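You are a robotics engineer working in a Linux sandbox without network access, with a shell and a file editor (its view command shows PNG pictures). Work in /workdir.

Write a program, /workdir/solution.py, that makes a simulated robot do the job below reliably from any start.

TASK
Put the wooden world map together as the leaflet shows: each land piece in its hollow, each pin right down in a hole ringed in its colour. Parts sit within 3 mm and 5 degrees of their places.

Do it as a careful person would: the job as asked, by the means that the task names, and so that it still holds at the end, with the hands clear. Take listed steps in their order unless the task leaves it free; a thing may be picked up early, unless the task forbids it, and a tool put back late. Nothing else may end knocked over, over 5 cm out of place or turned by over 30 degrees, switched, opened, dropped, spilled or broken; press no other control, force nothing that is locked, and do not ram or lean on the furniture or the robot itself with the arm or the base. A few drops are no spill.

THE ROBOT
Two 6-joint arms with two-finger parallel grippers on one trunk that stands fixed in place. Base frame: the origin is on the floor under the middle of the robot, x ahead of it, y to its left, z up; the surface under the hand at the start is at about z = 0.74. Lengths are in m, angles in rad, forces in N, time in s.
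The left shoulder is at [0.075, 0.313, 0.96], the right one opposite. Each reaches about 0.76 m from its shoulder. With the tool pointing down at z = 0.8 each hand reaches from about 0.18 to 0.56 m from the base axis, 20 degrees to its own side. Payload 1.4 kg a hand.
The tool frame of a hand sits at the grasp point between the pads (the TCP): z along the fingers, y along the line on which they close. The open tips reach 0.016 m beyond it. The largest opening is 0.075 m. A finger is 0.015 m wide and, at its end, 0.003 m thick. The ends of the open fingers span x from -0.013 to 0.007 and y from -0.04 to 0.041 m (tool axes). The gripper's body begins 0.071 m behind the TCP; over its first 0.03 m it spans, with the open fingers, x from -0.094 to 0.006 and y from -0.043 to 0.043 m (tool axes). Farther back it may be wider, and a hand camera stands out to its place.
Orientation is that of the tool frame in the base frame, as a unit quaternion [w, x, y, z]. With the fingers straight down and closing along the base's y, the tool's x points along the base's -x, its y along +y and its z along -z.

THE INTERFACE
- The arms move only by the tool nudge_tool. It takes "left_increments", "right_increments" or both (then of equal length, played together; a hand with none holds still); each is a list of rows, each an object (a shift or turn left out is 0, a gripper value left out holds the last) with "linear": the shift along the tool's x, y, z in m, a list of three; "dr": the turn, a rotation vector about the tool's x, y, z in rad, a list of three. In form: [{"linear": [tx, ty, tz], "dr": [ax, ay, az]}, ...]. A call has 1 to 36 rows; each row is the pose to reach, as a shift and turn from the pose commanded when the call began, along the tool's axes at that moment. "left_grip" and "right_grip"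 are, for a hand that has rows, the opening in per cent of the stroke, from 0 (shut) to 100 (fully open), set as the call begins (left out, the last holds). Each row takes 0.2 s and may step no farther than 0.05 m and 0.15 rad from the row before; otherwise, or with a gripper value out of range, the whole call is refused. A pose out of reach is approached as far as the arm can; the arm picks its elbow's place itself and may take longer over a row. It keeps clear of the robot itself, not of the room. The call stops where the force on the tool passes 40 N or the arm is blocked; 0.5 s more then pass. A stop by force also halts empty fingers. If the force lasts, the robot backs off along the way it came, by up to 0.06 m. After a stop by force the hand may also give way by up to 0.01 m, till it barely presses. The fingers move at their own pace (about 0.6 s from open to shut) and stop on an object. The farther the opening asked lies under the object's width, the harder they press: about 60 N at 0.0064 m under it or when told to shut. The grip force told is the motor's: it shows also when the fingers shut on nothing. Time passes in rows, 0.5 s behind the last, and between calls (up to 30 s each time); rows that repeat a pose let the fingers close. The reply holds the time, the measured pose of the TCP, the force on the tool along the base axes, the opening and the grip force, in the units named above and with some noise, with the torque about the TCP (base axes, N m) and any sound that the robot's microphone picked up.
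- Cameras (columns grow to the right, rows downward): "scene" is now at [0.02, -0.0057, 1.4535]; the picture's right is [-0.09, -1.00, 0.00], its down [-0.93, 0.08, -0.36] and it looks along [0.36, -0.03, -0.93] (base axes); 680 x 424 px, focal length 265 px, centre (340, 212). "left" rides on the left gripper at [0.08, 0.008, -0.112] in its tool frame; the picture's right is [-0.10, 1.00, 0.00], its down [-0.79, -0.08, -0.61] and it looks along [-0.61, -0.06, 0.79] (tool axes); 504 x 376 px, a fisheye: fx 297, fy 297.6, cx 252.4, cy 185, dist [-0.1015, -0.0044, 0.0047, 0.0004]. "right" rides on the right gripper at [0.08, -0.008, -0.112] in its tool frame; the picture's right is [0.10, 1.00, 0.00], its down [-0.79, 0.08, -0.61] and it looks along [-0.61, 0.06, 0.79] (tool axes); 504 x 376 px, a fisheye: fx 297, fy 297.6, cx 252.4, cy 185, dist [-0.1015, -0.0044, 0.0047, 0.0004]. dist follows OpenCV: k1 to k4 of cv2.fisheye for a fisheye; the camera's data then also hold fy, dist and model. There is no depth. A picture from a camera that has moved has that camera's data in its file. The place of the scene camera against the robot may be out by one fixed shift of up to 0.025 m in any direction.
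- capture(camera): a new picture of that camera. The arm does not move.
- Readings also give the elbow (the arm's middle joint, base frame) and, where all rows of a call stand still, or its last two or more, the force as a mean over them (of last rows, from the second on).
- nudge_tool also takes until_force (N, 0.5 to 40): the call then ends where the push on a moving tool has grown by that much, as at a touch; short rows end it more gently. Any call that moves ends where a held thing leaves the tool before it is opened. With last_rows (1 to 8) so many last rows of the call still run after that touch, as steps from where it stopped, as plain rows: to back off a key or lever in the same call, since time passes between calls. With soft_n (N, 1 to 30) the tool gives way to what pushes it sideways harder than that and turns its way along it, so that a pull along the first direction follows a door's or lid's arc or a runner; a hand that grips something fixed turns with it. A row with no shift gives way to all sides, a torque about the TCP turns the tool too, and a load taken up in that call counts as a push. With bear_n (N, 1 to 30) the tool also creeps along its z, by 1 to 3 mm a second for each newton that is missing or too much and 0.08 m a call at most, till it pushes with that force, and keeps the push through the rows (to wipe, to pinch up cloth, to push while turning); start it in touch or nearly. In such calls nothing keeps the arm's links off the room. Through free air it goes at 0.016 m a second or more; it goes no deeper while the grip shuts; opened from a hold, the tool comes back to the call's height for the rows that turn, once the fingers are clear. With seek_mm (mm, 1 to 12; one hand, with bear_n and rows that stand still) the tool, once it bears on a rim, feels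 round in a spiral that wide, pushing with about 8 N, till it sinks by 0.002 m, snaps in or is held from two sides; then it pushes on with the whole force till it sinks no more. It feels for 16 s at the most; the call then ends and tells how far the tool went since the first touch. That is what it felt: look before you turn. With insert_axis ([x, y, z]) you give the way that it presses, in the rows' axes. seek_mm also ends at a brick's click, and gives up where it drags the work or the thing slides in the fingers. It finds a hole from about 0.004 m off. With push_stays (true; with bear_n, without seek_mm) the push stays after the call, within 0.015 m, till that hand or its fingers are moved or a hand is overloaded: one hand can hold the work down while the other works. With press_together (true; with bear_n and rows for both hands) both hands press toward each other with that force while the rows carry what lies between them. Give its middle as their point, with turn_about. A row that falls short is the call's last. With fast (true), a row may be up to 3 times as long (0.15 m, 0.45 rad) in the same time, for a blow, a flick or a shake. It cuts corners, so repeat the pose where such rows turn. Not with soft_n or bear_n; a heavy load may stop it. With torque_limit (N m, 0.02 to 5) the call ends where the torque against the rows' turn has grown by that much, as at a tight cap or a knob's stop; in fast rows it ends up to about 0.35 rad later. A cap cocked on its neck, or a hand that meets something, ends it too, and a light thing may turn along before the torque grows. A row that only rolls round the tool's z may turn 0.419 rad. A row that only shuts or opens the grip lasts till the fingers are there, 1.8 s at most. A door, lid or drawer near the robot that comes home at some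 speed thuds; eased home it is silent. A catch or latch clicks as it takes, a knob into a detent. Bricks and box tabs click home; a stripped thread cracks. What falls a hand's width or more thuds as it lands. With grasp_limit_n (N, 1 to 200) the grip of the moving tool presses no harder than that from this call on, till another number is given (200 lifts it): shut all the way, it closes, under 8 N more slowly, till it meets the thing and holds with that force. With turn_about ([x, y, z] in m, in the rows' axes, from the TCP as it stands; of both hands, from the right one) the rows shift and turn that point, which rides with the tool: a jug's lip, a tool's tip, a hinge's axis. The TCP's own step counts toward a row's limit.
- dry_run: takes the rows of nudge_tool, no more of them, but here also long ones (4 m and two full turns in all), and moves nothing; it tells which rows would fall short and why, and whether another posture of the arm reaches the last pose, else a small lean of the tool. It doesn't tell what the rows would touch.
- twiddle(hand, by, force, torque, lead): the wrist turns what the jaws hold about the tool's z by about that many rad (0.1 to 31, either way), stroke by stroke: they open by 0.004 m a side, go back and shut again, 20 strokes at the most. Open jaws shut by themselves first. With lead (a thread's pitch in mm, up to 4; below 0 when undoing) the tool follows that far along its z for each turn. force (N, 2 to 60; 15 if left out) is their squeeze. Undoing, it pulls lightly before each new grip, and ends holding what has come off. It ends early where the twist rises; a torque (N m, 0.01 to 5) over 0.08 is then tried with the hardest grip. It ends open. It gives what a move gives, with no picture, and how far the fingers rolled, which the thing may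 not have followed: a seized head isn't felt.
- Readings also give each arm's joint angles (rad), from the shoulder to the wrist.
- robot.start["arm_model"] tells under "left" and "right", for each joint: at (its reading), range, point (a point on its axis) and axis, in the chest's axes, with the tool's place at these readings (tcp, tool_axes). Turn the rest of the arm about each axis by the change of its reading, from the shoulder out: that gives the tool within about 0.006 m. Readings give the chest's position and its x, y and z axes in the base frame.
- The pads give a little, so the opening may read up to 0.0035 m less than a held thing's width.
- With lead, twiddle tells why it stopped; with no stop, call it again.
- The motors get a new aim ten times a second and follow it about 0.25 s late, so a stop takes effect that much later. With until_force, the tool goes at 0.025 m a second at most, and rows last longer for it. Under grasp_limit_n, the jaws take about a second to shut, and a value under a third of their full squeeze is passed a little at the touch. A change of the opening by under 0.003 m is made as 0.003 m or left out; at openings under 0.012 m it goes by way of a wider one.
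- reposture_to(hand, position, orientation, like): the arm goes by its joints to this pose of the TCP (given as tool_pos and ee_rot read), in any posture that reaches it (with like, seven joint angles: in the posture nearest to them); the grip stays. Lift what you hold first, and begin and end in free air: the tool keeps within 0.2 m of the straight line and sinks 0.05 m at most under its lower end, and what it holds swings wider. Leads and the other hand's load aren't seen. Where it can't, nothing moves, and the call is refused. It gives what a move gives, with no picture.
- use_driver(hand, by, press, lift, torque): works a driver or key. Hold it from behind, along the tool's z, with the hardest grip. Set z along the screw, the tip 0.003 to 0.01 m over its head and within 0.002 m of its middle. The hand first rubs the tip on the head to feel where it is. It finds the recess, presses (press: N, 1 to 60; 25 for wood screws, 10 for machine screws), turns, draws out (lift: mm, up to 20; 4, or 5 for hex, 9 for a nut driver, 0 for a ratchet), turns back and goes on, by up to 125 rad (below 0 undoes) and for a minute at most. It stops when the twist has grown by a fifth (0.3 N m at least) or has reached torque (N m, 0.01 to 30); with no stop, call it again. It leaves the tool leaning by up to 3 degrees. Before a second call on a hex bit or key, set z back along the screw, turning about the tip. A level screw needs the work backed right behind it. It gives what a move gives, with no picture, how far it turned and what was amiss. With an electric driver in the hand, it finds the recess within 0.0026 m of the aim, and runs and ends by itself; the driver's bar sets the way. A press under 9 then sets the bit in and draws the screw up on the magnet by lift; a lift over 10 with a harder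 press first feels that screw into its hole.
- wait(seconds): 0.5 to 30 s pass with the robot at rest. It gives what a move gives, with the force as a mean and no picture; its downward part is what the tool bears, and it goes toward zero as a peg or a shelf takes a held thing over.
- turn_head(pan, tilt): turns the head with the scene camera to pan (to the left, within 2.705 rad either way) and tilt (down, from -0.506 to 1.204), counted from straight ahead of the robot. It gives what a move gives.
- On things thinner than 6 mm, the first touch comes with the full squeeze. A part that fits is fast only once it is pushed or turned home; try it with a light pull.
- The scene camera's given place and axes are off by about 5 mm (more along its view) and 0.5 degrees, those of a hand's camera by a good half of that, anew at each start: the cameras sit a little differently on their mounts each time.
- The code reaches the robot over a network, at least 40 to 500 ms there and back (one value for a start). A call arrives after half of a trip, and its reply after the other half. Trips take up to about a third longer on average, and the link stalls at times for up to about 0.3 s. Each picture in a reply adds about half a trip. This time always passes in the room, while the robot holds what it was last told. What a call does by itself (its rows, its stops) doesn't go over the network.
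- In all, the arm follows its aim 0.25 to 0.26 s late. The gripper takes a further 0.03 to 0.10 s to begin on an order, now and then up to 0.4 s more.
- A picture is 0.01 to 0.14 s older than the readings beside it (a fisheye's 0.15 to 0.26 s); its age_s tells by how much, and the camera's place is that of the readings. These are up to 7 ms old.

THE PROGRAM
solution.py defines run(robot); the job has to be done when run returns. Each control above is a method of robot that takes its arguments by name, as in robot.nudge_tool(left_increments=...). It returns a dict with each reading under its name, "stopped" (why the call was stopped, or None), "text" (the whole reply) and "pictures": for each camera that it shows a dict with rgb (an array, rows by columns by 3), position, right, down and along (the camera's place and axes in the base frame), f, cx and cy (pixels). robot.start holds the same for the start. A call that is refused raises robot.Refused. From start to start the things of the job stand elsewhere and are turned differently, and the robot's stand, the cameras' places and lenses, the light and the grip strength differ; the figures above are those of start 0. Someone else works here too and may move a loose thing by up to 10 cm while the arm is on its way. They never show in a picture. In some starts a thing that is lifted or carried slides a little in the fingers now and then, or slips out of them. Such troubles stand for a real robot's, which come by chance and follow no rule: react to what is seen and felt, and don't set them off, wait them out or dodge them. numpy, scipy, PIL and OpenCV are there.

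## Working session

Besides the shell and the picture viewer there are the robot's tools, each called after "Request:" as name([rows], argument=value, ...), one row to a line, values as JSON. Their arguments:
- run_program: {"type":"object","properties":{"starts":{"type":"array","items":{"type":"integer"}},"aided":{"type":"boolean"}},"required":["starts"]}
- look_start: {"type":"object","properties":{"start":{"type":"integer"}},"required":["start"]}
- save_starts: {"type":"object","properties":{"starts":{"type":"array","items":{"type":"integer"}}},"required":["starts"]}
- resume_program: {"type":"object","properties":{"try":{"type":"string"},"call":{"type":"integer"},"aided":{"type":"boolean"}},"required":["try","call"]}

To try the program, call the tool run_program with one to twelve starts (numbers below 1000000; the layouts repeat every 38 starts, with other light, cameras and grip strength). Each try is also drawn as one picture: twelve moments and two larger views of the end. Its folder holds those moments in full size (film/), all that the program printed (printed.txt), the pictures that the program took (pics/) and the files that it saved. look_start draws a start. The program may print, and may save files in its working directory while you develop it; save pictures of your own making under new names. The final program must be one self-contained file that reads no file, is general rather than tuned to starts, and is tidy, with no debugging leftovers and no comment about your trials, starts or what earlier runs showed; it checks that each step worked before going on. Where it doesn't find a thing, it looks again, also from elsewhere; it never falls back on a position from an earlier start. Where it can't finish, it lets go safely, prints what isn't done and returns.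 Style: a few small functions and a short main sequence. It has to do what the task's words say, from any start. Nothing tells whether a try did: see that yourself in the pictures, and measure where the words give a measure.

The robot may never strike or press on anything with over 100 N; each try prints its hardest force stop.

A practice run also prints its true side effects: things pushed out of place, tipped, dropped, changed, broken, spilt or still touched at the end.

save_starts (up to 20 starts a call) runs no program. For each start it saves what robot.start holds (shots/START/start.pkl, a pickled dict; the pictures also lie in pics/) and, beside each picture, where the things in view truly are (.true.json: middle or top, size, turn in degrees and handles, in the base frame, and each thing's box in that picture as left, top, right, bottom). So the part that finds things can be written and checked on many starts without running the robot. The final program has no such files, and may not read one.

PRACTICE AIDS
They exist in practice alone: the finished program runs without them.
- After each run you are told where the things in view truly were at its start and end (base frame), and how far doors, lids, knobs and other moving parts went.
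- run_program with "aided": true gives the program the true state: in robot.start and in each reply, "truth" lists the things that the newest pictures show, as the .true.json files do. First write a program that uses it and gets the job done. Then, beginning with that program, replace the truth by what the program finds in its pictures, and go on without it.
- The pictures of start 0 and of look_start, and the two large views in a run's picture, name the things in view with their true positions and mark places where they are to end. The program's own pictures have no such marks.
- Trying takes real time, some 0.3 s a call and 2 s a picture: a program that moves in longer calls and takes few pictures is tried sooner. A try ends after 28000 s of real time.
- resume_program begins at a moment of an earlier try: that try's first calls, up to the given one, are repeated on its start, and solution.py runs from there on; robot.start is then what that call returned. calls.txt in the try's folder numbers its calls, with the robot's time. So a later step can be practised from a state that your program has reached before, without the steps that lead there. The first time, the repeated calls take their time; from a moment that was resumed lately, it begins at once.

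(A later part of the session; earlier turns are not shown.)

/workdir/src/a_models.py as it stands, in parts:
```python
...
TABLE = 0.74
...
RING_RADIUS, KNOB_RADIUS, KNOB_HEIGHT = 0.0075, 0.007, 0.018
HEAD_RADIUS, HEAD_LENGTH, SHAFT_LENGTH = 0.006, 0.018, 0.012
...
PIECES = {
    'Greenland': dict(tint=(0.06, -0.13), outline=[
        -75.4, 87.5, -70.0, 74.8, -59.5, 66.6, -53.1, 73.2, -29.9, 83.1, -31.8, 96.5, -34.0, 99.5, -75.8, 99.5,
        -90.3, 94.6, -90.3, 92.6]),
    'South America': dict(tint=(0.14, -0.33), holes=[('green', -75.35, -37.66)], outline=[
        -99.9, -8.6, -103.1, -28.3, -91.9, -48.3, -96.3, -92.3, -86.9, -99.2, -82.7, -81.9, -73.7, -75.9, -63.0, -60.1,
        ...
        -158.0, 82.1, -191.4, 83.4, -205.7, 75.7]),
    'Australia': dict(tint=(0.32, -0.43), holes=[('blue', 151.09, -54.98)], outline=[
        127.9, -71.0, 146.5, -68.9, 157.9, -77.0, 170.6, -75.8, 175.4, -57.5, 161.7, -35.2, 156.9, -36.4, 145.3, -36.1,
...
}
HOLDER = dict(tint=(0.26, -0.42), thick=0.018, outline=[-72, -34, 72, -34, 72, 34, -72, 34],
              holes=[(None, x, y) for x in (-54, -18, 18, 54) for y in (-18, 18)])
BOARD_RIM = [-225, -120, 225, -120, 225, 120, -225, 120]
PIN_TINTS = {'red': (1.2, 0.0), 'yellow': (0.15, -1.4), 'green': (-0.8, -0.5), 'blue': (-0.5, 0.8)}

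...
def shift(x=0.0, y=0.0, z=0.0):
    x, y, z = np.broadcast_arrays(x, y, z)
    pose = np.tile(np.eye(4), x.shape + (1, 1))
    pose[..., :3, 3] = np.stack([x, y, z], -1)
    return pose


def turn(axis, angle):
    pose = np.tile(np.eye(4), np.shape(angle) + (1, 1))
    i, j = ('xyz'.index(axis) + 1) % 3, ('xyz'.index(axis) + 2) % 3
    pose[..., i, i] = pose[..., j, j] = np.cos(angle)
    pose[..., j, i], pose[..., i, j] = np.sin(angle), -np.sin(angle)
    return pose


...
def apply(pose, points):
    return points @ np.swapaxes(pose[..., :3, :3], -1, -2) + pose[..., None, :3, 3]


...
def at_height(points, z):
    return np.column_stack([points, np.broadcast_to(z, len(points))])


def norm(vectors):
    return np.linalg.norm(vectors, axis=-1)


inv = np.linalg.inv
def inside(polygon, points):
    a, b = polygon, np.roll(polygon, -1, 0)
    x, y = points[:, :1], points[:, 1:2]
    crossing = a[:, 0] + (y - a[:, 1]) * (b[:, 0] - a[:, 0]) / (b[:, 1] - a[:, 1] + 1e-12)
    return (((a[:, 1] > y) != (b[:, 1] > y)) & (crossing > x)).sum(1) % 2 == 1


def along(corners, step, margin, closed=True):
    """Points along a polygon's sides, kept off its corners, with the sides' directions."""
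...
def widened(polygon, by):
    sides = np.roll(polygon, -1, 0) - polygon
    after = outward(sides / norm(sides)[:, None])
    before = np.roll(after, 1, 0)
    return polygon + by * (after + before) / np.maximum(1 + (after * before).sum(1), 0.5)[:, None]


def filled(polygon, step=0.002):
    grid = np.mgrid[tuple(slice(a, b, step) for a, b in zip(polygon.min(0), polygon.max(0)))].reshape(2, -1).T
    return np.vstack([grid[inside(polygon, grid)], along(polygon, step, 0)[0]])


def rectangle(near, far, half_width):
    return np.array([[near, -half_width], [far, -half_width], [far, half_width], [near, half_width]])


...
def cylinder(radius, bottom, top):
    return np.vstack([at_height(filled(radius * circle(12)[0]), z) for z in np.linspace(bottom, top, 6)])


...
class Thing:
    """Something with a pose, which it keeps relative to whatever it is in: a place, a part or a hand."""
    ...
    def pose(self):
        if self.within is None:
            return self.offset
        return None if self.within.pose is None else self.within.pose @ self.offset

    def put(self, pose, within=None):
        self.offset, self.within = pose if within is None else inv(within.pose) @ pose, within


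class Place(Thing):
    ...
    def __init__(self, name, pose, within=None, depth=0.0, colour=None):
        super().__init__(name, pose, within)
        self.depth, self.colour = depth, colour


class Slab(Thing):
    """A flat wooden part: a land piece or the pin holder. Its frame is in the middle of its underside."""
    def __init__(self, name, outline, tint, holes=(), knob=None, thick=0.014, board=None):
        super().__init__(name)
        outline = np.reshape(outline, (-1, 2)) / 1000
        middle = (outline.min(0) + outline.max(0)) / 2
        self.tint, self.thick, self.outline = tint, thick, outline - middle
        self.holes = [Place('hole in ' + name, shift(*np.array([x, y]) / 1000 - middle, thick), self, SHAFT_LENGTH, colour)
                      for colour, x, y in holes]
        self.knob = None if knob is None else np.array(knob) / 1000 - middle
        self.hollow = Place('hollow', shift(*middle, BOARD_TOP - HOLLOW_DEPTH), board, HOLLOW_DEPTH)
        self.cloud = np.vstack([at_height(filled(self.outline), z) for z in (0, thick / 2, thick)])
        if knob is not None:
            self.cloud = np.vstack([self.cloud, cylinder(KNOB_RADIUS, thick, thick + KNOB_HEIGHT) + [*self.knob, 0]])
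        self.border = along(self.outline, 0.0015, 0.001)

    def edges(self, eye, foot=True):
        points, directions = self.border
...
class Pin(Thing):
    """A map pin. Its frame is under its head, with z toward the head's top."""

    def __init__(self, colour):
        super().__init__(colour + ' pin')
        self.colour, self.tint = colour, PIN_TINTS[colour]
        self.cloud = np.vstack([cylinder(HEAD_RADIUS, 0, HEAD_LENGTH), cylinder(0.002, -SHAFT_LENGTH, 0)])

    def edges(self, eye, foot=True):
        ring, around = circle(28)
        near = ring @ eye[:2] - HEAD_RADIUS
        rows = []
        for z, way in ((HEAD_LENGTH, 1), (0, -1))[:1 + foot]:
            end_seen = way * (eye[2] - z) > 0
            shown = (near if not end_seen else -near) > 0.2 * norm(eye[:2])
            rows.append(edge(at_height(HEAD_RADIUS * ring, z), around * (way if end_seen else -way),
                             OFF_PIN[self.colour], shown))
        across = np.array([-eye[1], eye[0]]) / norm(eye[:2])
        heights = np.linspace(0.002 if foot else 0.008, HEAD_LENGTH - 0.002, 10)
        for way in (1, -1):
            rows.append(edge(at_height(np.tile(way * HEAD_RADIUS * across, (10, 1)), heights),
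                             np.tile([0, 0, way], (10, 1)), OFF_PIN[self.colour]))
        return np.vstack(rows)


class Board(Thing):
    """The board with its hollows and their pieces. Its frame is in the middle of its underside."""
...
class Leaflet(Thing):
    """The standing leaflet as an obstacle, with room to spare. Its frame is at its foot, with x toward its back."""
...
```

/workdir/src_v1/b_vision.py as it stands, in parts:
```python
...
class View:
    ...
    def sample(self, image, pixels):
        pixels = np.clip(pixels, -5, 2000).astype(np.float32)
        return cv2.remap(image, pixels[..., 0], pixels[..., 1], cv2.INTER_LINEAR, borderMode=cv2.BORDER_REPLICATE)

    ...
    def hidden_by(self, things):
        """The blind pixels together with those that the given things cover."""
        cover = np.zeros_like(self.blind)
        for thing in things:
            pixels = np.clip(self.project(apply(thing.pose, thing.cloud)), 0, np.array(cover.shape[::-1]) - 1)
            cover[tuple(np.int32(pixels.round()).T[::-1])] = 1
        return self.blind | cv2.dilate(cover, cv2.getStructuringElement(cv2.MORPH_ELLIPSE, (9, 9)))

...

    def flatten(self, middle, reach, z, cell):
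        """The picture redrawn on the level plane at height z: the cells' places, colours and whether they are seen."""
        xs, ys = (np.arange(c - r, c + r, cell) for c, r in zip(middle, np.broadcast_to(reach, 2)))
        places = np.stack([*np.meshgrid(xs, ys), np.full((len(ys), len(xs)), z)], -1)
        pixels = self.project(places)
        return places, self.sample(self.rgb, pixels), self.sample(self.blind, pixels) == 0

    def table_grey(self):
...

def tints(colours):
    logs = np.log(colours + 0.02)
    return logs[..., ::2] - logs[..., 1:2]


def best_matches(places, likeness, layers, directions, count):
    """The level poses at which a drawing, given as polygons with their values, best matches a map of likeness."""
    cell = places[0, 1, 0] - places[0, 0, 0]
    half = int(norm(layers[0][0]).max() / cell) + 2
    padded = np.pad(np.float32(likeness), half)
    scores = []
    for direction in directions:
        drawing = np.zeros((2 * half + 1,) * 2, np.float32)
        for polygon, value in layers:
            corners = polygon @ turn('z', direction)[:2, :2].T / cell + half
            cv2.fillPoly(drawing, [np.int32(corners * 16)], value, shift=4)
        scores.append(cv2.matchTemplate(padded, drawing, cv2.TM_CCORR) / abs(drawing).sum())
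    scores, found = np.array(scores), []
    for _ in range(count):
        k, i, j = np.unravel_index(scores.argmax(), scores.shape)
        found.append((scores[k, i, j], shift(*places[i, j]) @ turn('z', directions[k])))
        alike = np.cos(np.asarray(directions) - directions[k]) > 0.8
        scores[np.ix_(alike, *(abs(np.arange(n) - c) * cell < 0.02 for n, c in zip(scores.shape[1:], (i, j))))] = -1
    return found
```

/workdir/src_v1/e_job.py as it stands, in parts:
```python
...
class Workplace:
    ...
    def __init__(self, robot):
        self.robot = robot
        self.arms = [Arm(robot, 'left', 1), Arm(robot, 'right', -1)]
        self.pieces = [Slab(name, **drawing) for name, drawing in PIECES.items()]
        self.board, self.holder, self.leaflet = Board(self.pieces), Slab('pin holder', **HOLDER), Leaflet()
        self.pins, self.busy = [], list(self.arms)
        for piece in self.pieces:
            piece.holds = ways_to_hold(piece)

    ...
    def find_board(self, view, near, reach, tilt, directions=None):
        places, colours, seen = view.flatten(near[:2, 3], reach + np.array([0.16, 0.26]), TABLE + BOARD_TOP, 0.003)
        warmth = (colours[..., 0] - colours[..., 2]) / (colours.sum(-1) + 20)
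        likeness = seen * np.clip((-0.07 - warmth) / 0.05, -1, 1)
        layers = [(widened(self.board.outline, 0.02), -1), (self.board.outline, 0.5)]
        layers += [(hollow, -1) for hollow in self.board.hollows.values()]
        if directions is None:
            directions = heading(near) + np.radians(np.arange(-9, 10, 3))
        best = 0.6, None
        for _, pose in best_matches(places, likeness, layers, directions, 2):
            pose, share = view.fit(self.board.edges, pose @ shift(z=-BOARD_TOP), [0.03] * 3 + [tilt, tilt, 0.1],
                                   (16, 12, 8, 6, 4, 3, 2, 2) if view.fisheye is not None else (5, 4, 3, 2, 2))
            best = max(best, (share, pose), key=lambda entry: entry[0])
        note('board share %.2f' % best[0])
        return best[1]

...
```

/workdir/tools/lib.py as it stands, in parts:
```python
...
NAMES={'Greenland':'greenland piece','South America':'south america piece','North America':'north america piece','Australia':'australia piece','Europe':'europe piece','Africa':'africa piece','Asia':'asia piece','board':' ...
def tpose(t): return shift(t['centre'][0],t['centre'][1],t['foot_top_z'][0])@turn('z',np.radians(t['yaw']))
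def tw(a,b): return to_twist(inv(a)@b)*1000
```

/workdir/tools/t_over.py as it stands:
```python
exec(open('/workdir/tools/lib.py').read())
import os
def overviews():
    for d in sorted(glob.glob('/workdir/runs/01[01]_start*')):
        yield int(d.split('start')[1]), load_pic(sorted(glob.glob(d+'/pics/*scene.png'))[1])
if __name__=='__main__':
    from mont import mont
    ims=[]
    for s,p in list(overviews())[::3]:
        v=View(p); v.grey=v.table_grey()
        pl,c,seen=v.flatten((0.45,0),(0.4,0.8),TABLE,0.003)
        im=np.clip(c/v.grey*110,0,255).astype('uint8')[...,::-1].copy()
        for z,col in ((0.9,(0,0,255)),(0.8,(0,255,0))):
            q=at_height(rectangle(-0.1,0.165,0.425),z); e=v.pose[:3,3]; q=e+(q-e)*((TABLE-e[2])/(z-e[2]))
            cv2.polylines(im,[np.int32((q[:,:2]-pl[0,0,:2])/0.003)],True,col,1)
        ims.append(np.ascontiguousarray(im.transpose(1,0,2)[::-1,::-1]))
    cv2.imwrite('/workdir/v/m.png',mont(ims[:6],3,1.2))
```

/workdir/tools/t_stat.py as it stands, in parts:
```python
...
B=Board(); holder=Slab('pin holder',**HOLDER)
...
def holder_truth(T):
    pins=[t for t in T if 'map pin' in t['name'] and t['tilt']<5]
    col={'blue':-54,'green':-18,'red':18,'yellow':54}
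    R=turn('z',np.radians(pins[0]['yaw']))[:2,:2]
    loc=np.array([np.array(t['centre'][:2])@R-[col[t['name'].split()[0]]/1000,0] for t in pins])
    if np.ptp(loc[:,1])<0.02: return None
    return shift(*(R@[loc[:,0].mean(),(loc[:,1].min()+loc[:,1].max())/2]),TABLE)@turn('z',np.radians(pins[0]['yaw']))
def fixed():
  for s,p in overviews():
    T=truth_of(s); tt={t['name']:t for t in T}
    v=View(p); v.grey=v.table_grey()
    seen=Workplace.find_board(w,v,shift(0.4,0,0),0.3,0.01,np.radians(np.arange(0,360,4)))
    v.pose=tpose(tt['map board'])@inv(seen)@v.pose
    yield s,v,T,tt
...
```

View /workdir/v/m.png

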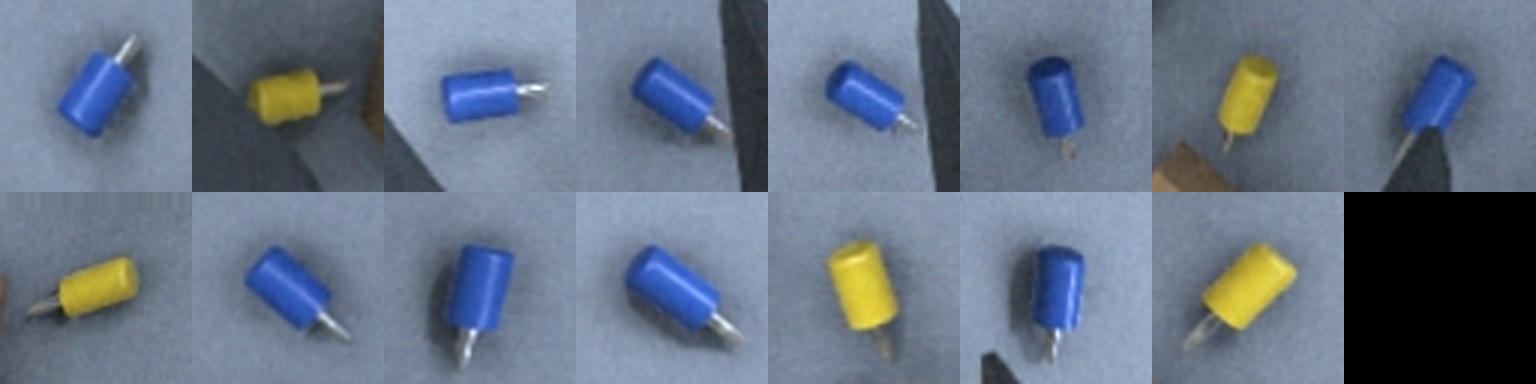

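```bash
cd /workdir && python - <<'EOF'
s=open('src/a_models.py').read()
s=s.replace("PIN_TINTS = {'red': (1.2, 0.0), 'yellow': (0.15, -1.4), 'green': (-0.8, -0.5), 'blue': (-0.5, 0.8)}",
"PIN_TINTS = {'yellow': (0.2, -1.2), 'green': (-0.45, -0.6), 'blue': (-0.33, 0.5), 'red': (1.2, -0.3)}")
s=s.replace("HOLDER = dict(tint=(0.26, -0.42)","HOLDER = dict(tint=(0.26, -0.40)")
s=s.replace("'Australia': dict(tint=(0.32, -0.43)","'Australia': dict(tint=(0.33, -0.41)")
s=s.replace("""        self.depth, self.colour = depth, colour
""","""        self.depth, self.colour = depth, colour
        self.cloud = cylinder(RING_RADIUS + 0.001, 0, 0)
""")
s=s.replace("""        self.border = along(self.outline, 0.0015, 0.001)
""","""        self.border = along(self.outline, 0.0015, 0.001)
        self.under_top = shift(z=-thick)
""")
s=s.replace('''    """A map pin. Its frame is under its head, with z toward the head's top."""

''','''    """A map pin. Its frame is under its head, with z toward the head's top. Its outline is that of a lying head."""

    thick, outline = HEAD_RADIUS, rectangle(-HEAD_LENGTH / 2, HEAD_LENGTH / 2, HEAD_RADIUS)
    under_top = turn('y', np.pi / 2) @ shift(z=-HEAD_LENGTH / 2)

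''')
open('src/a_models.py','w').write(s)

s=open('src/b_vision.py').read()
s=s.replace('''        return self.blind | cv2.dilate(cover, cv2.getStructuringElement(cv2.MORPH_ELLIPSE, (9, 9)))''',
'''        size = 3 if self.fisheye is None else 9
        return self.blind | cv2.dilate(cover, cv2.getStructuringElement(cv2.MORPH_ELLIPSE, (size, size)))''')
s=s.replace('''    def flatten(self, middle, reach, z, cell):''','''    def flatten(self, middle, reach, z, cell, hide=()):''')
s=s.replace('''self.sample(self.rgb, pixels), self.sample(self.blind, pixels) == 0
''','''self.sample(self.rgb, pixels), self.sample(self.hidden_by(hide), pixels) == 0
''')
s=s.replace('''

def tints(colours):
    logs = np.log(colours + 0.02)
    return logs[..., ::2] - logs[..., 1:2]
''','''
    def likeness(self, colours, tint):
        """From 1 for colours of the given tint, taken against the table's grey, to -1 for those far from it."""
        logs = np.log(colours / self.grey + 0.02)
        miss = norm(logs[..., ::2] - logs[..., 1:2] - tint) / norm(np.array(tint))
        return np.clip((0.5 - miss) / 0.2, -1, 1)

    def matches(self, part, middle, reach, level, count, hide=()):
        """The poses at which a part, lying at the given level, best matches the picture; each with its score."""
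        cell = np.sqrt(norm(part.outline).max()) * (0.012 if self.fisheye is None else 0.008)
        places, colours, seen = self.flatten(middle, np.add(reach, norm(part.outline).max()), level + part.thick, cell, hide)
        layers = [(widened(part.outline, 0.007), -0.7), (part.outline, 1)]
        found = best_matches(places, seen * self.likeness(colours, part.tint), layers, np.radians(np.arange(0, 360, 8)), count)
        return [(score, pose @ part.under_top) for score, pose in found]
''')
open('src/b_vision.py','w').write(s)

s=open('src/e_job.py').read()
s=s.replace('''        self.pieces = [Slab(name, **drawing) for name, drawing in PIECES.items()]
        self.board, self.holder, self.leaflet = Board(self.pieces), Slab('pin holder', **HOLDER), Leaflet()
''','''        self.board, self.holder, self.leaflet = Board(), Slab('pin holder', **HOLDER), Leaflet()
        self.pieces = self.board.pieces
''')
open('src/e_job.py','w').write(s)
EOF
cat > tools/t_det.py <<'EOF'
from t_stat import *
import t_over,time; t_over.note=lambda *a:None
plate=Thing('plate',np.eye(4)); plate.cloud=at_height(filled(rectangle(-0.1,0.165,0.425),0.004),0.89)
leaf=Leaflet()
for s,v,T,tt in fixed():
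    t0=time.time()
    B.put(tpose(tt['map board']))
    places,colours,seen=v.flatten(B.pose[:2,3]+[0.25,0],(0.25,0.5),TABLE,0.003,[B])
    white=np.clip(((colours/v.grey).min(-1)-1.3)/0.15,-1,1)
    white[~seen]=-1
    m=best_matches(places,white,[(rectangle(-0.02,0.04,0.24),-1),(np.array([[0,-.21],[.04,-.216],[.04,.216],[0,.21]]),1)],np.radians(np.arange(-40,41,1.5)),2)
    leaf.put(m[0][1])
    out='%d leaf %.2f %.2f '%(s,m[0][0],m[1][0])
    if 'map leaflet' in tt: t=tt['map leaflet']; e=tw(tpose(t)@turn('z',np.pi/2)@shift(-0.0965),leaf.pose); out+='(%.0f %.0f %.0f)'%tuple(e[[0,1,5]])
    hide=[plate,B,leaf]
    for q in sorted(B.pieces+[holder],key=lambda q:-len(q.cloud)):
        m=v.matches(q,(0.45,0),(0.33,0.75),TABLE,4,hide)
        q.put(m[0][1]); hide.append(q)
        other=[sc for sc,p in m if norm(p[:2,3]-q.pose[:2,3])>0.05]
        P=holder_truth(T) if q is holder else tpose(tt[NAMES[q.name]])
        e=tw(P,q.pose) if P is not None else np.zeros(6)
        out+=' | %s %.2f/%.2f %.0f %.0f'%(q.name[:3],m[0][0],max(other,default=0),norm(e[:2]),np.degrees(e[5]/1000))
    hide[3:]=[q for q in hide[3:]]
    for c in PIN_TINTS:
        m=v.matches(Pin(c),(0.45,0),(0.33,0.75),TABLE,1,hide)
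        out+=' %s %.2f'%(c[0],m[0][0])+(str(m[0][1][:2,3]) if m[0][0]>0.3 else '')
    print(out,[(t['name'][0],t['centre'][:2]) for t in T if 'map pin' in t['name'] and t['tilt']>5])
print(time.time()-t0)
EOF
cd tools && python t_det.py
```

```text
114 leaf 0.86 0.78 (3 -2 0) | pin 0.57/0.00 13 0 | Asi 0.75/0.44 7 4 | Nor 0.73/0.51 2 0 | Afr 0.79/0.00 6 -2 | Sou 0.77/0.56 2 0 | Eur 0.73/0.50 6 -2 | Aus 0.61/0.00 12 34 | Gre 0.72/0.00 4 0 y 0.44[ 0.34 -0.51] g 0.44[ 0.34 -0.51] b 0.44[ 0.34 -0.51] r 0.44[ 0.34 -0.51] []
115 leaf 0.92 0.81  | pin 0.77/0.00 969 134 | Asi 0.75/0.45 8 0 | Nor 0.65/0.54 1 4 | Afr 0.80/0.54 6 -3 | Sou 0.81/0.60 4 -1 | Eur 0.64/0.00 11 -1 | Aus 0.58/0.58 5 -4 | Gre 0.69/0.00 3 7 y 0.64[0.65 0.16] g 0.74[0.6  0.21] b 0.63[0.58 0.24] r 0.78[0.65 0.19] []
116 leaf 0.91 0.82  | pin 0.78/0.00 1011 145 | Asi 0.79/0.47 7 1 | Nor 0.70/0.53 2 -2 | Afr 0.81/0.62 8 -4 | Sou 0.75/0.63 5 1 | Eur 0.69/0.00 13 -2 | Aus 0.61/0.57 17 60 | Gre 0.68/0.00 3 -5 y 0.61[0.62 0.26] g 0.53[0.57 0.33] b 0.44[0.78 0.59] r 0.68[0.62 0.3 ] []
117 leaf 0.90 0.81  | pin 0.77/0.00 991 23 | Asi 0.76/0.00 6 3 | Nor 0.69/0.50 1 -4 | Afr 0.81/0.52 4 -3 | Sou 0.75/0.56 5 2 | Eur 0.70/0.53 7 -2 | Aus 0.56/0.56 14 1 | Gre 0.79/0.55 2 1 y 0.63[0.52 0.13] g 0.78[0.54 0.21] b 0.62[0.6  0.23] r 0.79[0.51 0.18] []
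118 leaf 0.91 0.82  | pin 0.54/0.00 10 178 | Asi 0.80/0.00 5 -0 | Nor 0.67/0.43 5 4 | Afr 0.79/0.00 6 3 | Sou 0.73/0.54 5 -3 | Eur 0.72/0.00 5 3 | Aus 0.56/0.00 3 -1 | Gre 0.77/0.53 2 0 y 0.42[0.36 0.46] g 0.42[0.36 0.46] b 0.42[0.36 0.46] r 0.42[0.36 0.46] []
119 leaf 0.77 0.70  | pin 0.53/0.00 9 -1 | Asi 0.75/0.00 9 3 | Nor 0.61/0.49 4 -4 | Afr 0.78/0.00 4 4 | Sou 0.77/0.51 1 3 | Eur 0.70/0.00 4 1 | Aus 0.54/0.00 2 38 | Gre 0.79/0.59 0 4 y 0.45[ 0.33 -0.6 ] g 0.45[ 0.33 -0.6 ] b 0.45[ 0.33 -0.6 ] r 0.45[ 0.33 -0.6 ] []
120 leaf 0.84 0.77  | pin 0.68/0.00 979 -166 | Asi 0.72/0.00 2 3 | Nor 0.74/0.50 4 0 | Afr 0.78/0.56 4 -2 | Sou 0.73/0.61 6 -4 | Eur 0.60/0.58 10 4 | Aus 0.57/0.54 1 2 | Gre 0.62/0.00 11 -5 y 0.52[0.58 0.25] g 0.65[0.59 0.26] b 0.46[0.57 0.31] r 0.72[0.56 0.22] []
121 leaf 0.90 0.81  | pin 0.76/0.00 975 175 | Asi 0.73/0.00 4 -3 | Nor 0.69/0.49 3 4 | Afr 0.80/0.58 6 3 | Sou 0.75/0.60 4 2 | Eur 0.64/0.61 1292 -102 | Aus 0.62/0.00 550 -128 | Gre 0.68/0.62 8 -142 y 0.63[0.64 0.2 ] g 0.75[0.58 0.28] b 0.65[0.63 0.31] r 0.78[0.56 0.24] [('y', [0.627, 0.199])]
122 leaf 0.86 0.79  | pin 0.63/0.00 10 -179 | Asi 0.81/0.00 3 1 | Nor 0.66/0.48 5 -1 | Afr 0.81/0.00 4 3 | Sou 0.81/0.60 7 -2 | Eur 0.75/0.54 3 0 | Aus 0.63/0.00 12 68 | Gre 0.76/0.00 5 -3 y 0.46[ 0.36 -0.58] g 0.46[ 0.36 -0.58] b 0.77[0.36 0.29] r 0.46[ 0.36 -0.58] [('b', [0.358, 0.287])]
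123 leaf 0.84 0.78 (4 -3 -9) | pin 0.80/0.00 0 0 | Asi 0.64/0.46 2 -4 | Nor 0.68/0.52 2 -3 | Afr 0.80/0.60 8 -4 | Sou 0.73/0.64 3 -3 | Eur 0.62/0.58 1208 67 | Aus 0.57/0.57 2 12 | Gre 0.66/0.00 4 6 y 0.63[0.58 0.16] g 0.68[0.58 0.23] b 0.46[0.58 0.27] r 0.73[0.59 0.19] [('y', [0.509, 0.148])]
124 leaf 0.85 0.78  | pin 0.75/0.00 1013 171 | Asi 0.60/0.42 2 -2 | Nor 0.65/0.52 2 -3 | Afr 0.79/0.55 8 -3 | Sou 0.77/0.56 3 2 | Eur 0.64/0.57 5 9 | Aus 0.67/0.55 17 -45 | Gre 0.77/0.00 3 7 y 0.64[0.48 0.15] g 0.73[0.48 0.23] b 0.56[0.52 0.26] r 0.78[0.49 0.18] []
125 leaf 0.84 0.76  | pin 0.63/0.55 909 145 | Asi 0.74/0.43 9 4 | Nor 0.68/0.51 3 3 | Afr 0.82/0.59 7 -5 | Sou 0.74/0.57 7 -4 | Eur 0.71/0.58 7 -6 | Aus 0.63/0.56 14 -54 | Gre 0.74/0.58 3 -1 y 0.60[0.61 0.2 ] g 0.63[0.56 0.26] b 0.51[0.59 0.3 ] r 0.75[0.6  0.23] []
131 leaf 0.87 0.78  | pin 0.81/0.00 991 -16 | Asi 0.46/0.00 780 153 | Nor 0.64/0.50 2 -5 | Afr 0.82/0.51 6 -3 | Sou 0.82/0.55 4 -2 | Eur 0.70/0.60 5 -2 | Aus 0.62/0.58 5 -0 | Gre 0.80/0.59 4 1 y 0.72[0.44 0.2 ] g 0.46[0.36 0.39] b 0.79[0.41 0.3 ] r 0.46[0.36 0.39] [('b', [0.409, 0.301]), ('y', [0.437, 0.202])]
132 leaf 0.86 0.78  | pin 0.82/0.00 993 166 | Asi 0.43/0.00 798 133 | Nor 0.65/0.48 4 -4 | Afr 0.81/0.00 5 -1 | Sou 0.81/0.58 6 0 | Eur 0.72/0.57 4 3 | Aus 0.61/0.61 7 -1 | Gre 0.70/0.58 2 -5 y 0.45[0.32 0.3 ] g 0.45[0.32 0.3 ] b 0.45[0.32 0.3 ] r 0.45[0.32 0.3 ] []
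133 leaf 0.83 0.77  | pin 0.79/0.00 970 -13 | Asi 0.76/0.00 3 1 | Nor 0.73/0.51 3 -2 | Afr 0.77/0.54 6 1 | Sou 0.71/0.56 5 5 | Eur 0.71/0.00 5 -3 | Aus 0.56/0.52 2 0 | Gre 0.73/0.64 2 -7 y 0.62[0.6  0.15] g 0.80[0.57 0.23] b 0.67[0.59 0.27] r 0.79[0.57 0.19] []
137 leaf 0.89 0.80  | pin 0.58/0.55 7 -178 | Asi 0.80/0.45 8 -1 | Nor 0.64/0.48 3 3 | Afr 0.80/0.00 10 -4 | Sou 0.77/0.61 4 -2 | Eur 0.65/0.00 6 -9 | Aus 0.60/0.00 16 -62 | Gre 0.70/0.00 2 4 y 0.44[ 0.33 -0.51] g 0.44[ 0.33 -0.51] b 0.44[ 0.33 -0.51] r 0.44[ 0.33 -0.51] []
138 leaf 0.93 0.84  | pin 0.59/0.00 12 -176 | Asi 0.80/0.00 3 1 | Nor 0.70/0.51 4 -2 | Afr 0.79/0.00 5 -2 | Sou 0.68/0.55 14 -5 | Eur 0.67/0.56 3 3 | Aus 0.62/0.00 6 6 | Gre 0.77/0.57 7 0 y 0.41[0.26 0.32] g 0.41[0.26 0.32] b 0.74[0.44 0.39] r 0.41[0.26 0.32] [('b', [0.443, 0.377])]
139 leaf 0.89 0.80  | pin 0.69/0.58 1011 155 | Asi 0.76/0.44 6 -3 | Nor 0.64/0.51 1 -4 | Afr 0.78/0.60 9 -4 | Sou 0.77/0.58 5 -1 | Eur 0.72/0.58 7 -6 | Aus 0.62/0.00 13 -137 | Gre 0.67/0.62 4 -13 y 0.60[0.62 0.19] g 0.57[0.58 0.26] b 0.41[ 0.41 -0.62] r 0.70[0.62 0.22] []
148 leaf 0.85 0.74  | pin 0.72/0.00 982 -16 | Asi 0.73/0.00 4 5 | Nor 0.73/0.53 6 0 | Afr 0.79/0.59 3 -4 | Sou 0.75/0.57 5 3 | Eur 0.64/0.00 4 -1 | Aus 0.60/0.56 695 63 | Gre 0.70/0.00 4 -7 y 0.71[0.69 0.17] g 0.74[0.61 0.22] b 0.59[0.62 0.26] r 0.78[0.59 0.18] []
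149 leaf 0.85 0.77  | pin 0.68/0.00 1019 169 | Asi 0.42/0.00 766 128 | Nor 0.57/0.49 4 1 | Afr 0.80/0.00 4 2 | Sou 0.82/0.57 5 0 | Eur 0.75/0.55 6 3 | Aus 0.61/0.56 5 -1 | Gre 0.79/0.58 4 -7 y 0.47[0.38 0.35] g 0.47[0.38 0.35] b 0.47[0.38 0.35] r 0.47[0.38 0.35] []
5.462993383407593
```

```bash
cd /workdir && python - <<'EOF'
s=open('src/a_models.py').read()
s=s.replace("""        self.tint, self.thick, self.outline = tint, thick, outline - middle
""","""        self.thick, self.outline = thick, outline - middle
        self.tints = [tint] + [PIN_TINTS[colour] for colour in PIN_TINTS if any(hole[0] in (colour, None) for hole in holes)]
""")
s=s.replace("self.colour, self.tint = colour, PIN_TINTS[colour]","self.colour, self.tints = colour, [PIN_TINTS[colour]]")
open('src/a_models.py','w').write(s)
s=open('src/b_vision.py').read()
s=s.replace('''    def likeness(self, colours, tint):
        """From 1 for colours of the given tint, taken against the table's grey, to -1 for those far from it."""
        logs = np.log(colours / self.grey + 0.02)
        miss = norm(logs[..., ::2] - logs[..., 1:2] - tint) / norm(np.array(tint))
        return np.clip((0.5 - miss) / 0.2, -1, 1)
''','''    def tints(self, colours):
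        logs = np.log(colours / self.grey + 0.02)
        return logs[..., ::2] - logs[..., 1:2]

    def likeness(self, colours, tints):
        """From 1 for colours that have one of the tints to -1 for those far from all of them."""
        misses = norm(self.tints(colours)[..., None, :] - tints) / norm(np.array(tints))
        return np.clip((0.47 - misses.min(-1)) / 0.2, -1, 1)
''')
s=s.replace("self.likeness(colours, part.tint)","self.likeness(colours, part.tints)").replace("(widened(part.outline, 0.007), -0.7)","(widened(part.outline, 0.008), -1)")
s=s.replace('''        scores.append(cv2.matchTemplate(padded, drawing, cv2.TM_CCORR) / abs(drawing).sum())''',
'''        drawing /= 2 * np.where(drawing > 0, (drawing > 0).sum(), (drawing < 0).sum())
        scores.append(cv2.matchTemplate(padded, drawing, cv2.TM_CCORR))''')
open('src/b_vision.py','w').write(s)
s=open('src/e_job.py').read()
s=s.replace("(self.board.outline, 0.5)","(self.board.outline, 1)")
open('src/e_job.py','w').write(s)
s=open('tools/t_det.py').read()
s=s.replace("leaf=Leaflet()\n","""leaf=Leaflet()
far=Thing('far',np.eye(4)); g=filled(rectangle(0,1.2,1.1),0.004); far.cloud=at_height(g[np.hypot(g[:,0]-0.06,abs(g[:,1])-0.3)>0.76],TABLE)
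""").replace("hide=[plate,B,leaf]","hide=[plate,B,leaf,far]").replace("-len(q.cloud)","-len(filled(q.outline))")
open('tools/t_det.py','w').write(s)
EOF
cd tools && python t_det.py | cut -c1-330
```

```text
114 leaf 0.88 0.80 (3 -2 0) | pin 0.62/0.61 10 176 | Asi 0.78/0.53 7 4 | Nor 0.76/0.55 2 0 | Afr 0.77/0.00 6 -2 | Sou 0.75/0.57 2 0 | Eur 0.70/0.00 6 -2 | Aus 0.62/0.00 12 42 | Gre 0.71/0.00 4 0 y 0.33[ 0.34 -0.51] g 0.33[ 0.34 -0.51] b 0.46[0.68 0.6 ] r 0.33[ 0.34 -0.51] []
115 leaf 0.92 0.82  | pin 0.63/0.47 10 -178 | Asi 0.78/0.52 8 0 | Nor 0.70/0.54 1 4 | Afr 0.76/0.00 6 -3 | Sou 0.80/0.56 4 -1 | Eur 0.60/0.00 7 -1 | Aus 0.59/0.00 7 4 | Gre 0.68/0.00 3 7 y 0.35[ 0.28 -0.53] g 0.35[ 0.28 -0.53] b 0.51[0.76 0.51] r 0.35[ 0.28 -0.53] []
116 leaf 0.92 0.82  | pin 0.67/0.00 7 177 | Asi 0.86/0.49 7 1 | Nor 0.73/0.54 2 -2 | Afr 0.80/0.00 8 -4 | Sou 0.70/0.59 5 1 | Eur 0.61/0.00 12 -2 | Aus 0.61/0.00 16 68 | Gre 0.69/0.00 3 -5 y 0.30 g 0.30 b 0.30 r 0.30 []
117 leaf 0.91 0.82  | pin 0.76/0.59 7 -1 | Asi 0.77/0.51 6 3 | Nor 0.71/0.53 1 -4 | Afr 0.78/0.00 4 5 | Sou 0.76/0.57 5 2 | Eur 0.68/0.00 10 -2 | Aus 0.55/0.00 15 -103 | Gre 0.80/0.00 2 1 y 0.32[ 0.29 -0.67] g 0.32[ 0.29 -0.67] b 0.46[0.68 0.49] r 0.32[ 0.29 -0.67] []
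118 leaf 0.92 0.83  | pin 0.69/0.66 8 178 | Asi 0.85/0.52 5 -0 | Nor 0.71/0.49 2 4 | Afr 0.77/0.00 6 3 | Sou 0.74/0.55 5 -3 | Eur 0.74/0.00 5 3 | Aus 0.58/0.00 8 -1 | Gre 0.79/0.00 2 0 y 0.32[0.36 0.46] g 0.32[0.36 0.46] b 0.48[0.65 0.7 ] r 0.32[0.36 0.46] []
119 leaf 0.79 0.73  | pin 0.70/0.58 9 175 | Asi 0.79/0.53 9 3 | Nor 0.60/0.53 2 4 | Afr 0.74/0.00 6 -4 | Sou 0.77/0.52 1 3 | Eur 0.69/0.00 4 1 | Aus 0.54/0.00 16 -130 | Gre 0.80/0.58 0 4 y 0.35[ 0.31 -0.59] g 0.35[ 0.31 -0.59] b 0.45[0.6  0.53] r 0.35[ 0.31 -0.59] []
120 leaf 0.86 0.79  | pin 0.70/0.61 12 178 | Asi 0.73/0.53 2 3 | Nor 0.76/0.54 4 0 | Afr 0.73/0.00 4 -2 | Sou 0.71/0.60 6 -4 | Eur 0.56/0.00 15 52 | Aus 0.55/0.00 1 10 | Gre 0.59/0.00 11 -149 y 0.31[ 0.47 -0.65] g 0.31[ 0.47 -0.65] b 0.43[0.64 0.55] r 0.31[ 0.47 -0.65] []
121 leaf 0.89 0.80  | pin 0.68/0.50 11 -1 | Asi 0.75/0.53 4 -3 | Nor 0.72/0.54 3 4 | Afr 0.77/0.00 6 3 | Sou 0.75/0.59 4 2 | Eur 0.60/0.00 22 146 | Aus 0.56/0.00 15 88 | Gre 0.66/0.57 4 2 y 0.38[0.64 0.2 ] g 0.31[0.44 0.25] b 0.46[0.75 0.57] r 0.31[0.44 0.25] [('y', [0.627, 0.199])]
122 leaf 0.86 0.79  | pin 0.70/0.63 10 -179 | Asi 0.85/0.53 3 1 | Nor 0.64/0.54 5 -1 | Afr 0.81/0.00 4 3 | Sou 0.80/0.60 7 -2 | Eur 0.73/0.00 3 0 | Aus 0.63/0.00 12 76 | Gre 0.77/0.00 5 -3 y 0.35[ 0.34 -0.58] g 0.35[ 0.34 -0.58] b 0.63[0.36 0.29] r 0.35[ 0.34 -0.58] [('b', [0.358, 0.287])]
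123 leaf 0.87 0.80 (4 -3 -9) | pin 0.64/0.59 0 0 | Asi 0.62/0.54 2 -4 | Nor 0.67/0.54 2 -3 | Afr 0.74/0.00 8 -4 | Sou 0.73/0.54 3 -3 | Eur 0.53/0.00 25 -157 | Aus 0.55/0.00 4 20 | Gre 0.66/0.00 4 -2 y 0.31[ 0.25 -0.57] g 0.31[ 0.25 -0.57] b 0.41[0.67 0.54] r 0.31[ 0.25 -0.57] [('y', [0.509, 0.148])]
124 leaf 0.87 0.79  | pin 0.72/0.58 3 3 | Asi 0.64/0.53 2 -2 | Nor 0.64/0.53 2 -3 | Afr 0.76/0.00 8 -3 | Sou 0.78/0.54 3 2 | Eur 0.59/0.00 5 1 | Aus 0.67/0.00 17 -45 | Gre 0.78/0.00 3 -1 y 0.36[ 0.23 -0.63] g 0.36[ 0.23 -0.63] b 0.47[0.64 0.48] r 0.36[ 0.23 -0.63] []
125 leaf 0.86 0.78  | pin 0.64/0.62 6 177 | Asi 0.77/0.51 9 4 | Nor 0.72/0.56 3 3 | Afr 0.79/0.00 7 -5 | Sou 0.73/0.59 6 -4 | Eur 0.68/0.00 7 -6 | Aus 0.65/0.00 14 -54 | Gre 0.76/0.00 3 -1 y 0.32[ 0.3  -0.47] g 0.32[ 0.3  -0.47] b 0.43[0.7  0.51] r 0.32[ 0.3  -0.47] []
131 leaf 0.89 0.79  | pin 0.75/0.57 4 0 | Asi 0.53/0.49 176 -87 | Nor 0.65/0.42 2 -5 | Afr 0.45/0.00 156 77 | Sou 0.83/0.57 4 -2 | Eur 0.71/0.00 5 -2 | Aus 0.63/0.00 5 -0 | Gre 0.81/0.00 4 1 y 0.53[0.44 0.2 ] g 0.35[0.36 0.39] b 0.67[0.41 0.3 ] r 0.35[0.36 0.39] [('b', [0.409, 0.301]), ('y', [0.437, 0.202])]
132 leaf 0.87 0.79  | pin 0.69/0.59 9 -2 | Asi 0.53/0.50 208 69 | Nor 0.63/0.46 4 4 | Afr 0.45/0.00 184 -113 | Sou 0.80/0.58 6 0 | Eur 0.69/0.00 4 3 | Aus 0.61/0.00 7 -1 | Gre 0.71/0.00 1 3 y 0.35[0.32 0.3 ] g 0.35[0.32 0.3 ] b 0.44[0.67 0.5 ] r 0.35[0.32 0.3 ] []
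133 leaf 0.85 0.79  | pin 0.62/0.57 9 -173 | Asi 0.76/0.53 3 1 | Nor 0.76/0.56 3 -2 | Afr 0.73/0.00 6 1 | Sou 0.72/0.58 5 5 | Eur 0.72/0.00 5 -3 | Aus 0.57/0.00 5 0 | Gre 0.75/0.56 2 1 y 0.34[ 0.26 -0.55] g 0.34[ 0.26 -0.55] b 0.48[0.71 0.53] r 0.34[ 0.26 -0.55] []
137 leaf 0.90 0.80  | pin 0.69/0.00 7 -2 | Asi 0.85/0.52 8 -1 | Nor 0.69/0.54 3 3 | Afr 0.78/0.00 10 -4 | Sou 0.74/0.59 4 -2 | Eur 0.61/0.00 14 151 | Aus 0.59/0.50 18 -62 | Gre 0.70/0.00 2 4 y 0.33[ 0.31 -0.51] g 0.33[ 0.31 -0.51] b 0.44[0.75 0.44] r 0.33[ 0.31 -0.51] []
138 leaf 0.93 0.84  | pin 0.65/0.46 12 -176 | Asi 0.83/0.53 3 1 | Nor 0.74/0.55 4 -2 | Afr 0.76/0.00 5 -2 | Sou 0.63/0.56 11 -5 | Eur 0.64/0.00 3 3 | Aus 0.64/0.00 6 6 | Gre 0.78/0.00 7 0 y 0.31[0.26 0.32] g 0.31[0.26 0.32] b 0.59[0.44 0.39] r 0.31[0.26 0.32] [('b', [0.443, 0.377])]
139 leaf 0.90 0.80  | pin 0.68/0.68 268 3 | Asi 0.82/0.52 6 -3 | Nor 0.69/0.54 1 -4 | Afr 0.76/0.61 9 -4 | Sou 0.76/0.58 5 -1 | Eur 0.70/0.00 7 -6 | Aus 0.62/0.00 13 -153 | Gre 0.67/0.00 5 -5 y 0.59[0.62 0.19] g 0.31[ 0.41 -0.63] b 0.31[ 0.41 -0.63] r 0.63[0.58 0.23] []
148 leaf 0.87 0.76  | pin 0.70/0.00 9 0 | Asi 0.76/0.53 4 5 | Nor 0.78/0.55 6 0 | Afr 0.76/0.00 3 -4 | Sou 0.75/0.54 5 3 | Eur 0.58/0.00 17 143 | Aus 0.55/0.00 15 -137 | Gre 0.69/0.00 6 -7 y 0.53[0.69 0.17] g 0.34[ 0.31 -0.6 ] b 0.34[ 0.31 -0.6 ] r 0.34[ 0.31 -0.6 ] []
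149 leaf 0.87 0.79  | pin 0.73/0.00 7 1 | Asi 0.53/0.00 193 -112 | Nor 0.57/0.44 4 1 | Afr 0.37/0.36 807 -158 | Sou 0.60/0.00 843 88 | Eur 0.38/0.00 1138 147 | Aus 0.64/0.00 5 -1 | Gre 0.80/0.00 4 -7 y 0.34[ 0.47 -0.46] g 0.34[ 0.47 -0.46] b 0.42[0.66 0.48] r 0.34[ 0.47 -0.46] []
5.334748029708862
```

```bash
cd /workdir && python - <<'EOF'
s=open('src/b_vision.py').read()
a=s.index('    def matches(self'); b=s.index('def best_matches')
s=s[:a]+'''    def matches(self, part, middle, reach, level, count, hide=()):
        """The poses at which a part, lying at the given level, best matches the picture; each with its score."""
        size = norm(part.outline).max()
        cell = np.sqrt(size) * (0.012 if self.fisheye is None else 0.008)
        places, colours, seen = self.flatten(middle, np.add(reach, size), level + part.thick, cell, hide)
        likeness, found = seen * self.likeness(colours, part.tints), []
        layers = [(widened(part.outline, 0.008), -1), (part.outline, 1)]
        for score, pose in best_matches(places, likeness, layers, np.radians(np.arange(0, 360, 8)), count):
            near = (likeness > 0) & (norm(places - pose[:3, 3]) < size)
            tint = self.tints(colours[near][inside(part.outline, apply(inv(pose), places[near])[:, :2])])
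            if len(tint):
                miss = norm(np.median(tint, 0) - part.tints[0]) / max(norm(np.array(part.tints[0])), 0.5)
                found.append((score - 0.8 * miss, pose @ part.under_top))
        return sorted(found, key=lambda match: -match[0])


'''+s[b:]
open('src/b_vision.py','w').write(s)
s=open('tools/t_det.py').read()
a=s.index("    for q in sorted(B.pieces"); b=s.index("    hide[3:]")
s=s[:a]+'''    M={q:v.matches(q,(0.45,0),(0.33,0.75),TABLE,16,hide) for q in B.pieces+[holder]}
    allm=sorted([(sc,q,p) for q in M for sc,p in M[q]],key=lambda m:-m[0]); done={}
    for sc,q,p in allm:
        if q in done or any(inside(widened(o.outline,0.003),apply(inv(o.pose)@p,q.cloud)[:,:2]).mean()>0.2 for o in done): continue
        done[q]=sc; q.put(p); hide.append(q)
    for q in M:
        if q not in done: out+=' | %s MISSING'%q.name[:3]; continue
        other=[sc for sc,p in M[q] if norm(p[:2,3]-q.pose[:2,3])>0.06]
        P=holder_truth(T) if q is holder else tpose(tt[NAMES[q.name]])
        e=tw(P,q.pose) if P is not None else np.zeros(6)
        out+=' | %s %.2f/%.2f'%(q.name[:3],done[q],max(other,default=0))+(' ERR %.0f'%norm(e[:2]) if norm(e[:2])>20 else '')
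'''+s[b:]
s=s.replace("""        out+=' %s %.2f'%(c[0],m[0][0])+(str(m[0][1][:2,3]) if m[0][0]>0.3 else '')""","""        if m: out+=' %s %.2f'%(c[0],m[0][0])+str(m[0][1][:2,3])""").replace("TABLE,1,hide","TABLE,6,hide").replace(">0.76]",">0.78]")
open('tools/t_det.py','w').write(s)
EOF
cd tools && python t_det.py | cut -c1-330
```

```text
114 leaf 0.88 0.80 (3 -2 0) | Gre 0.70/0.45 | Sou 0.74/0.48 | Nor 0.73/0.45 | Aus 0.56/0.48 | Eur 0.66/0.60 | Afr 0.72/0.43 | Asi 0.73/0.47 | pin 0.60/0.25 b 0.33[0.68 0.6 ] []
115 leaf 0.92 0.82  | Gre 0.68/0.44 | Sou 0.79/0.48 | Nor 0.68/0.43 | Aus 0.53/0.43 | Eur 0.57/0.55 | Afr 0.73/0.43 | Asi 0.76/0.47 | pin 0.59/0.26 b 0.34[0.77 0.38] []
116 leaf 0.92 0.82  | Gre 0.68/0.43 | Sou 0.67/0.49 | Nor 0.71/0.43 | Aus 0.55/0.50 | Eur 0.55/0.60 | Afr 0.78/0.42 | Asi 0.83/0.44 | pin 0.62/0.29 b 0.06[0.79 0.52] []
117 leaf 0.91 0.82  | Gre 0.80/0.54 | Sou 0.76/0.49 | Nor 0.68/0.42 | Aus 0.51/0.49 | Eur 0.65/0.58 | Afr 0.75/0.37 | Asi 0.74/0.48 | pin 0.72/0.25 b 0.33[0.68 0.49] []
118 leaf 0.92 0.83  | Gre 0.78/0.43 | Sou 0.73/0.45 | Nor 0.68/0.40 | Aus 0.55/0.46 | Eur 0.69/0.54 | Afr 0.76/0.40 | Asi 0.82/0.48 | pin 0.66/0.28 b 0.36[0.68 0.57] []
119 leaf 0.79 0.73  | Gre 0.79/0.53 | Sou 0.75/0.39 | Nor 0.58/0.42 | Aus 0.52/0.44 | Eur 0.60/0.58 | Afr 0.72/0.41 | Asi 0.76/0.36 | pin 0.66/0.30 b 0.33[0.58 0.52] []
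120 leaf 0.86 0.79  | Gre 0.59/0.53 | Sou 0.71/0.51 | Nor 0.72/0.41 | Aus 0.52/0.53 | Eur 0.52/0.57 | Afr 0.66/0.45 | Asi 0.67/0.44 | pin 0.70/0.19 b 0.30[0.64 0.55] []
121 leaf 0.89 0.80  | Gre 0.65/0.52 | Sou 0.73/0.50 | Nor 0.65/0.39 | Aus 0.52/0.46 | Eur 0.56/0.55 ERR 22 | Afr 0.68/0.42 | Asi 0.64/0.42 | pin 0.67/0.13 y 0.06[0.64 0.2 ] b 0.37[0.74 0.57] [('y', [0.627, 0.199])]
122 leaf 0.86 0.79  | Gre 0.76/0.54 | Sou 0.78/0.51 | Nor 0.61/0.43 | Aus 0.59/0.42 | Eur 0.69/0.60 | Afr 0.78/0.45 | Asi 0.82/0.44 | pin 0.67/0.26 b 0.38[0.36 0.29] [('b', [0.358, 0.287])]
123 leaf 0.87 0.80 (4 -3 -9) | Gre 0.63/0.48 | Sou 0.71/0.43 | Nor 0.64/0.42 | Aus 0.53/0.41 | Eur 0.47/0.58 ERR 25 | Afr 0.69/0.40 | Asi 0.56/0.46 | pin 0.63/0.23 b 0.28[0.65 0.54] [('y', [0.509, 0.148])]
124 leaf 0.87 0.79  | Gre 0.77/0.48 | Sou 0.76/0.44 | Nor 0.60/0.41 | Aus 0.62/0.44 | Eur 0.53/0.58 | Afr 0.72/0.43 | Asi 0.61/0.42 | pin 0.69/0.24 b 0.35[0.64 0.48] []
125 leaf 0.86 0.78  | Gre 0.75/0.51 | Sou 0.71/0.50 | Nor 0.70/0.45 | Aus 0.59/0.49 | Eur 0.65/0.59 | Afr 0.78/0.44 | Asi 0.74/0.47 | pin 0.60/0.29 b 0.27[0.7 0.5] []
131 leaf 0.89 0.79  | Gre 0.80/0.49 | Sou 0.82/0.46 | Nor 0.63/0.44 | Aus 0.61/0.45 | Eur 0.64/0.57 | Afr 0.78/0.41 | Asi MISSING | pin 0.72/0.28 y 0.26[0.44 0.2 ] b 0.45[0.41 0.3 ] [('b', [0.409, 0.301]), ('y', [0.437, 0.202])]
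132 leaf 0.87 0.79  | Gre 0.70/0.50 | Sou 0.78/0.48 | Nor 0.61/0.43 | Aus 0.56/0.43 | Eur 0.64/0.63 | Afr 0.76/0.43 | Asi 0.41/0.45 ERR 35 | pin 0.67/0.26 b 0.30[0.65 0.5 ] []
133 leaf 0.85 0.79  | Gre 0.74/0.50 | Sou 0.70/0.49 | Nor 0.70/0.42 | Aus 0.49/0.44 | Eur 0.67/0.54 | Afr 0.65/0.44 | Asi 0.71/0.45 | pin 0.60/0.15 b 0.38[0.7  0.53] []
137 leaf 0.90 0.80  | Gre 0.69/0.38 | Sou 0.74/0.50 | Nor 0.66/0.45 | Aus 0.51/0.45 | Eur 0.56/0.59 | Afr 0.76/0.38 | Asi 0.83/0.46 | pin 0.62/0.29 b 0.31[0.73 0.57] []
138 leaf 0.93 0.84  | Gre 0.77/0.49 | Sou 0.62/0.46 | Nor 0.72/0.43 | Aus 0.60/0.44 | Eur 0.59/0.59 | Afr 0.72/0.40 | Asi 0.80/0.45 | pin 0.61/0.26 b 0.32[0.44 0.39] [('b', [0.443, 0.377])]
139 leaf 0.90 0.80  | Gre 0.66/0.44 | Sou 0.75/0.49 | Nor 0.67/0.43 | Aus 0.59/0.45 | Eur 0.65/0.59 | Afr 0.75/0.42 | Asi 0.81/0.45 | pin 0.63/0.28 b 0.26[0.73 0.52] []
148 leaf 0.87 0.76  | Gre 0.68/0.46 | Sou 0.74/0.45 | Nor 0.75/0.44 | Aus 0.51/0.42 | Eur 0.53/0.56 | Afr 0.72/0.39 | Asi 0.72/0.45 | pin 0.64/0.24 y 0.24[0.69 0.17] []
149 leaf 0.87 0.79  | Gre 0.79/0.58 | Sou 0.82/0.51 | Nor 0.55/0.44 | Aus 0.60/0.42 | Eur 0.68/0.61 | Afr 0.74/0.41 | Asi MISSING | pin 0.69/0.26 b 0.27[0.66 0.48] []
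6.98854398727417
```

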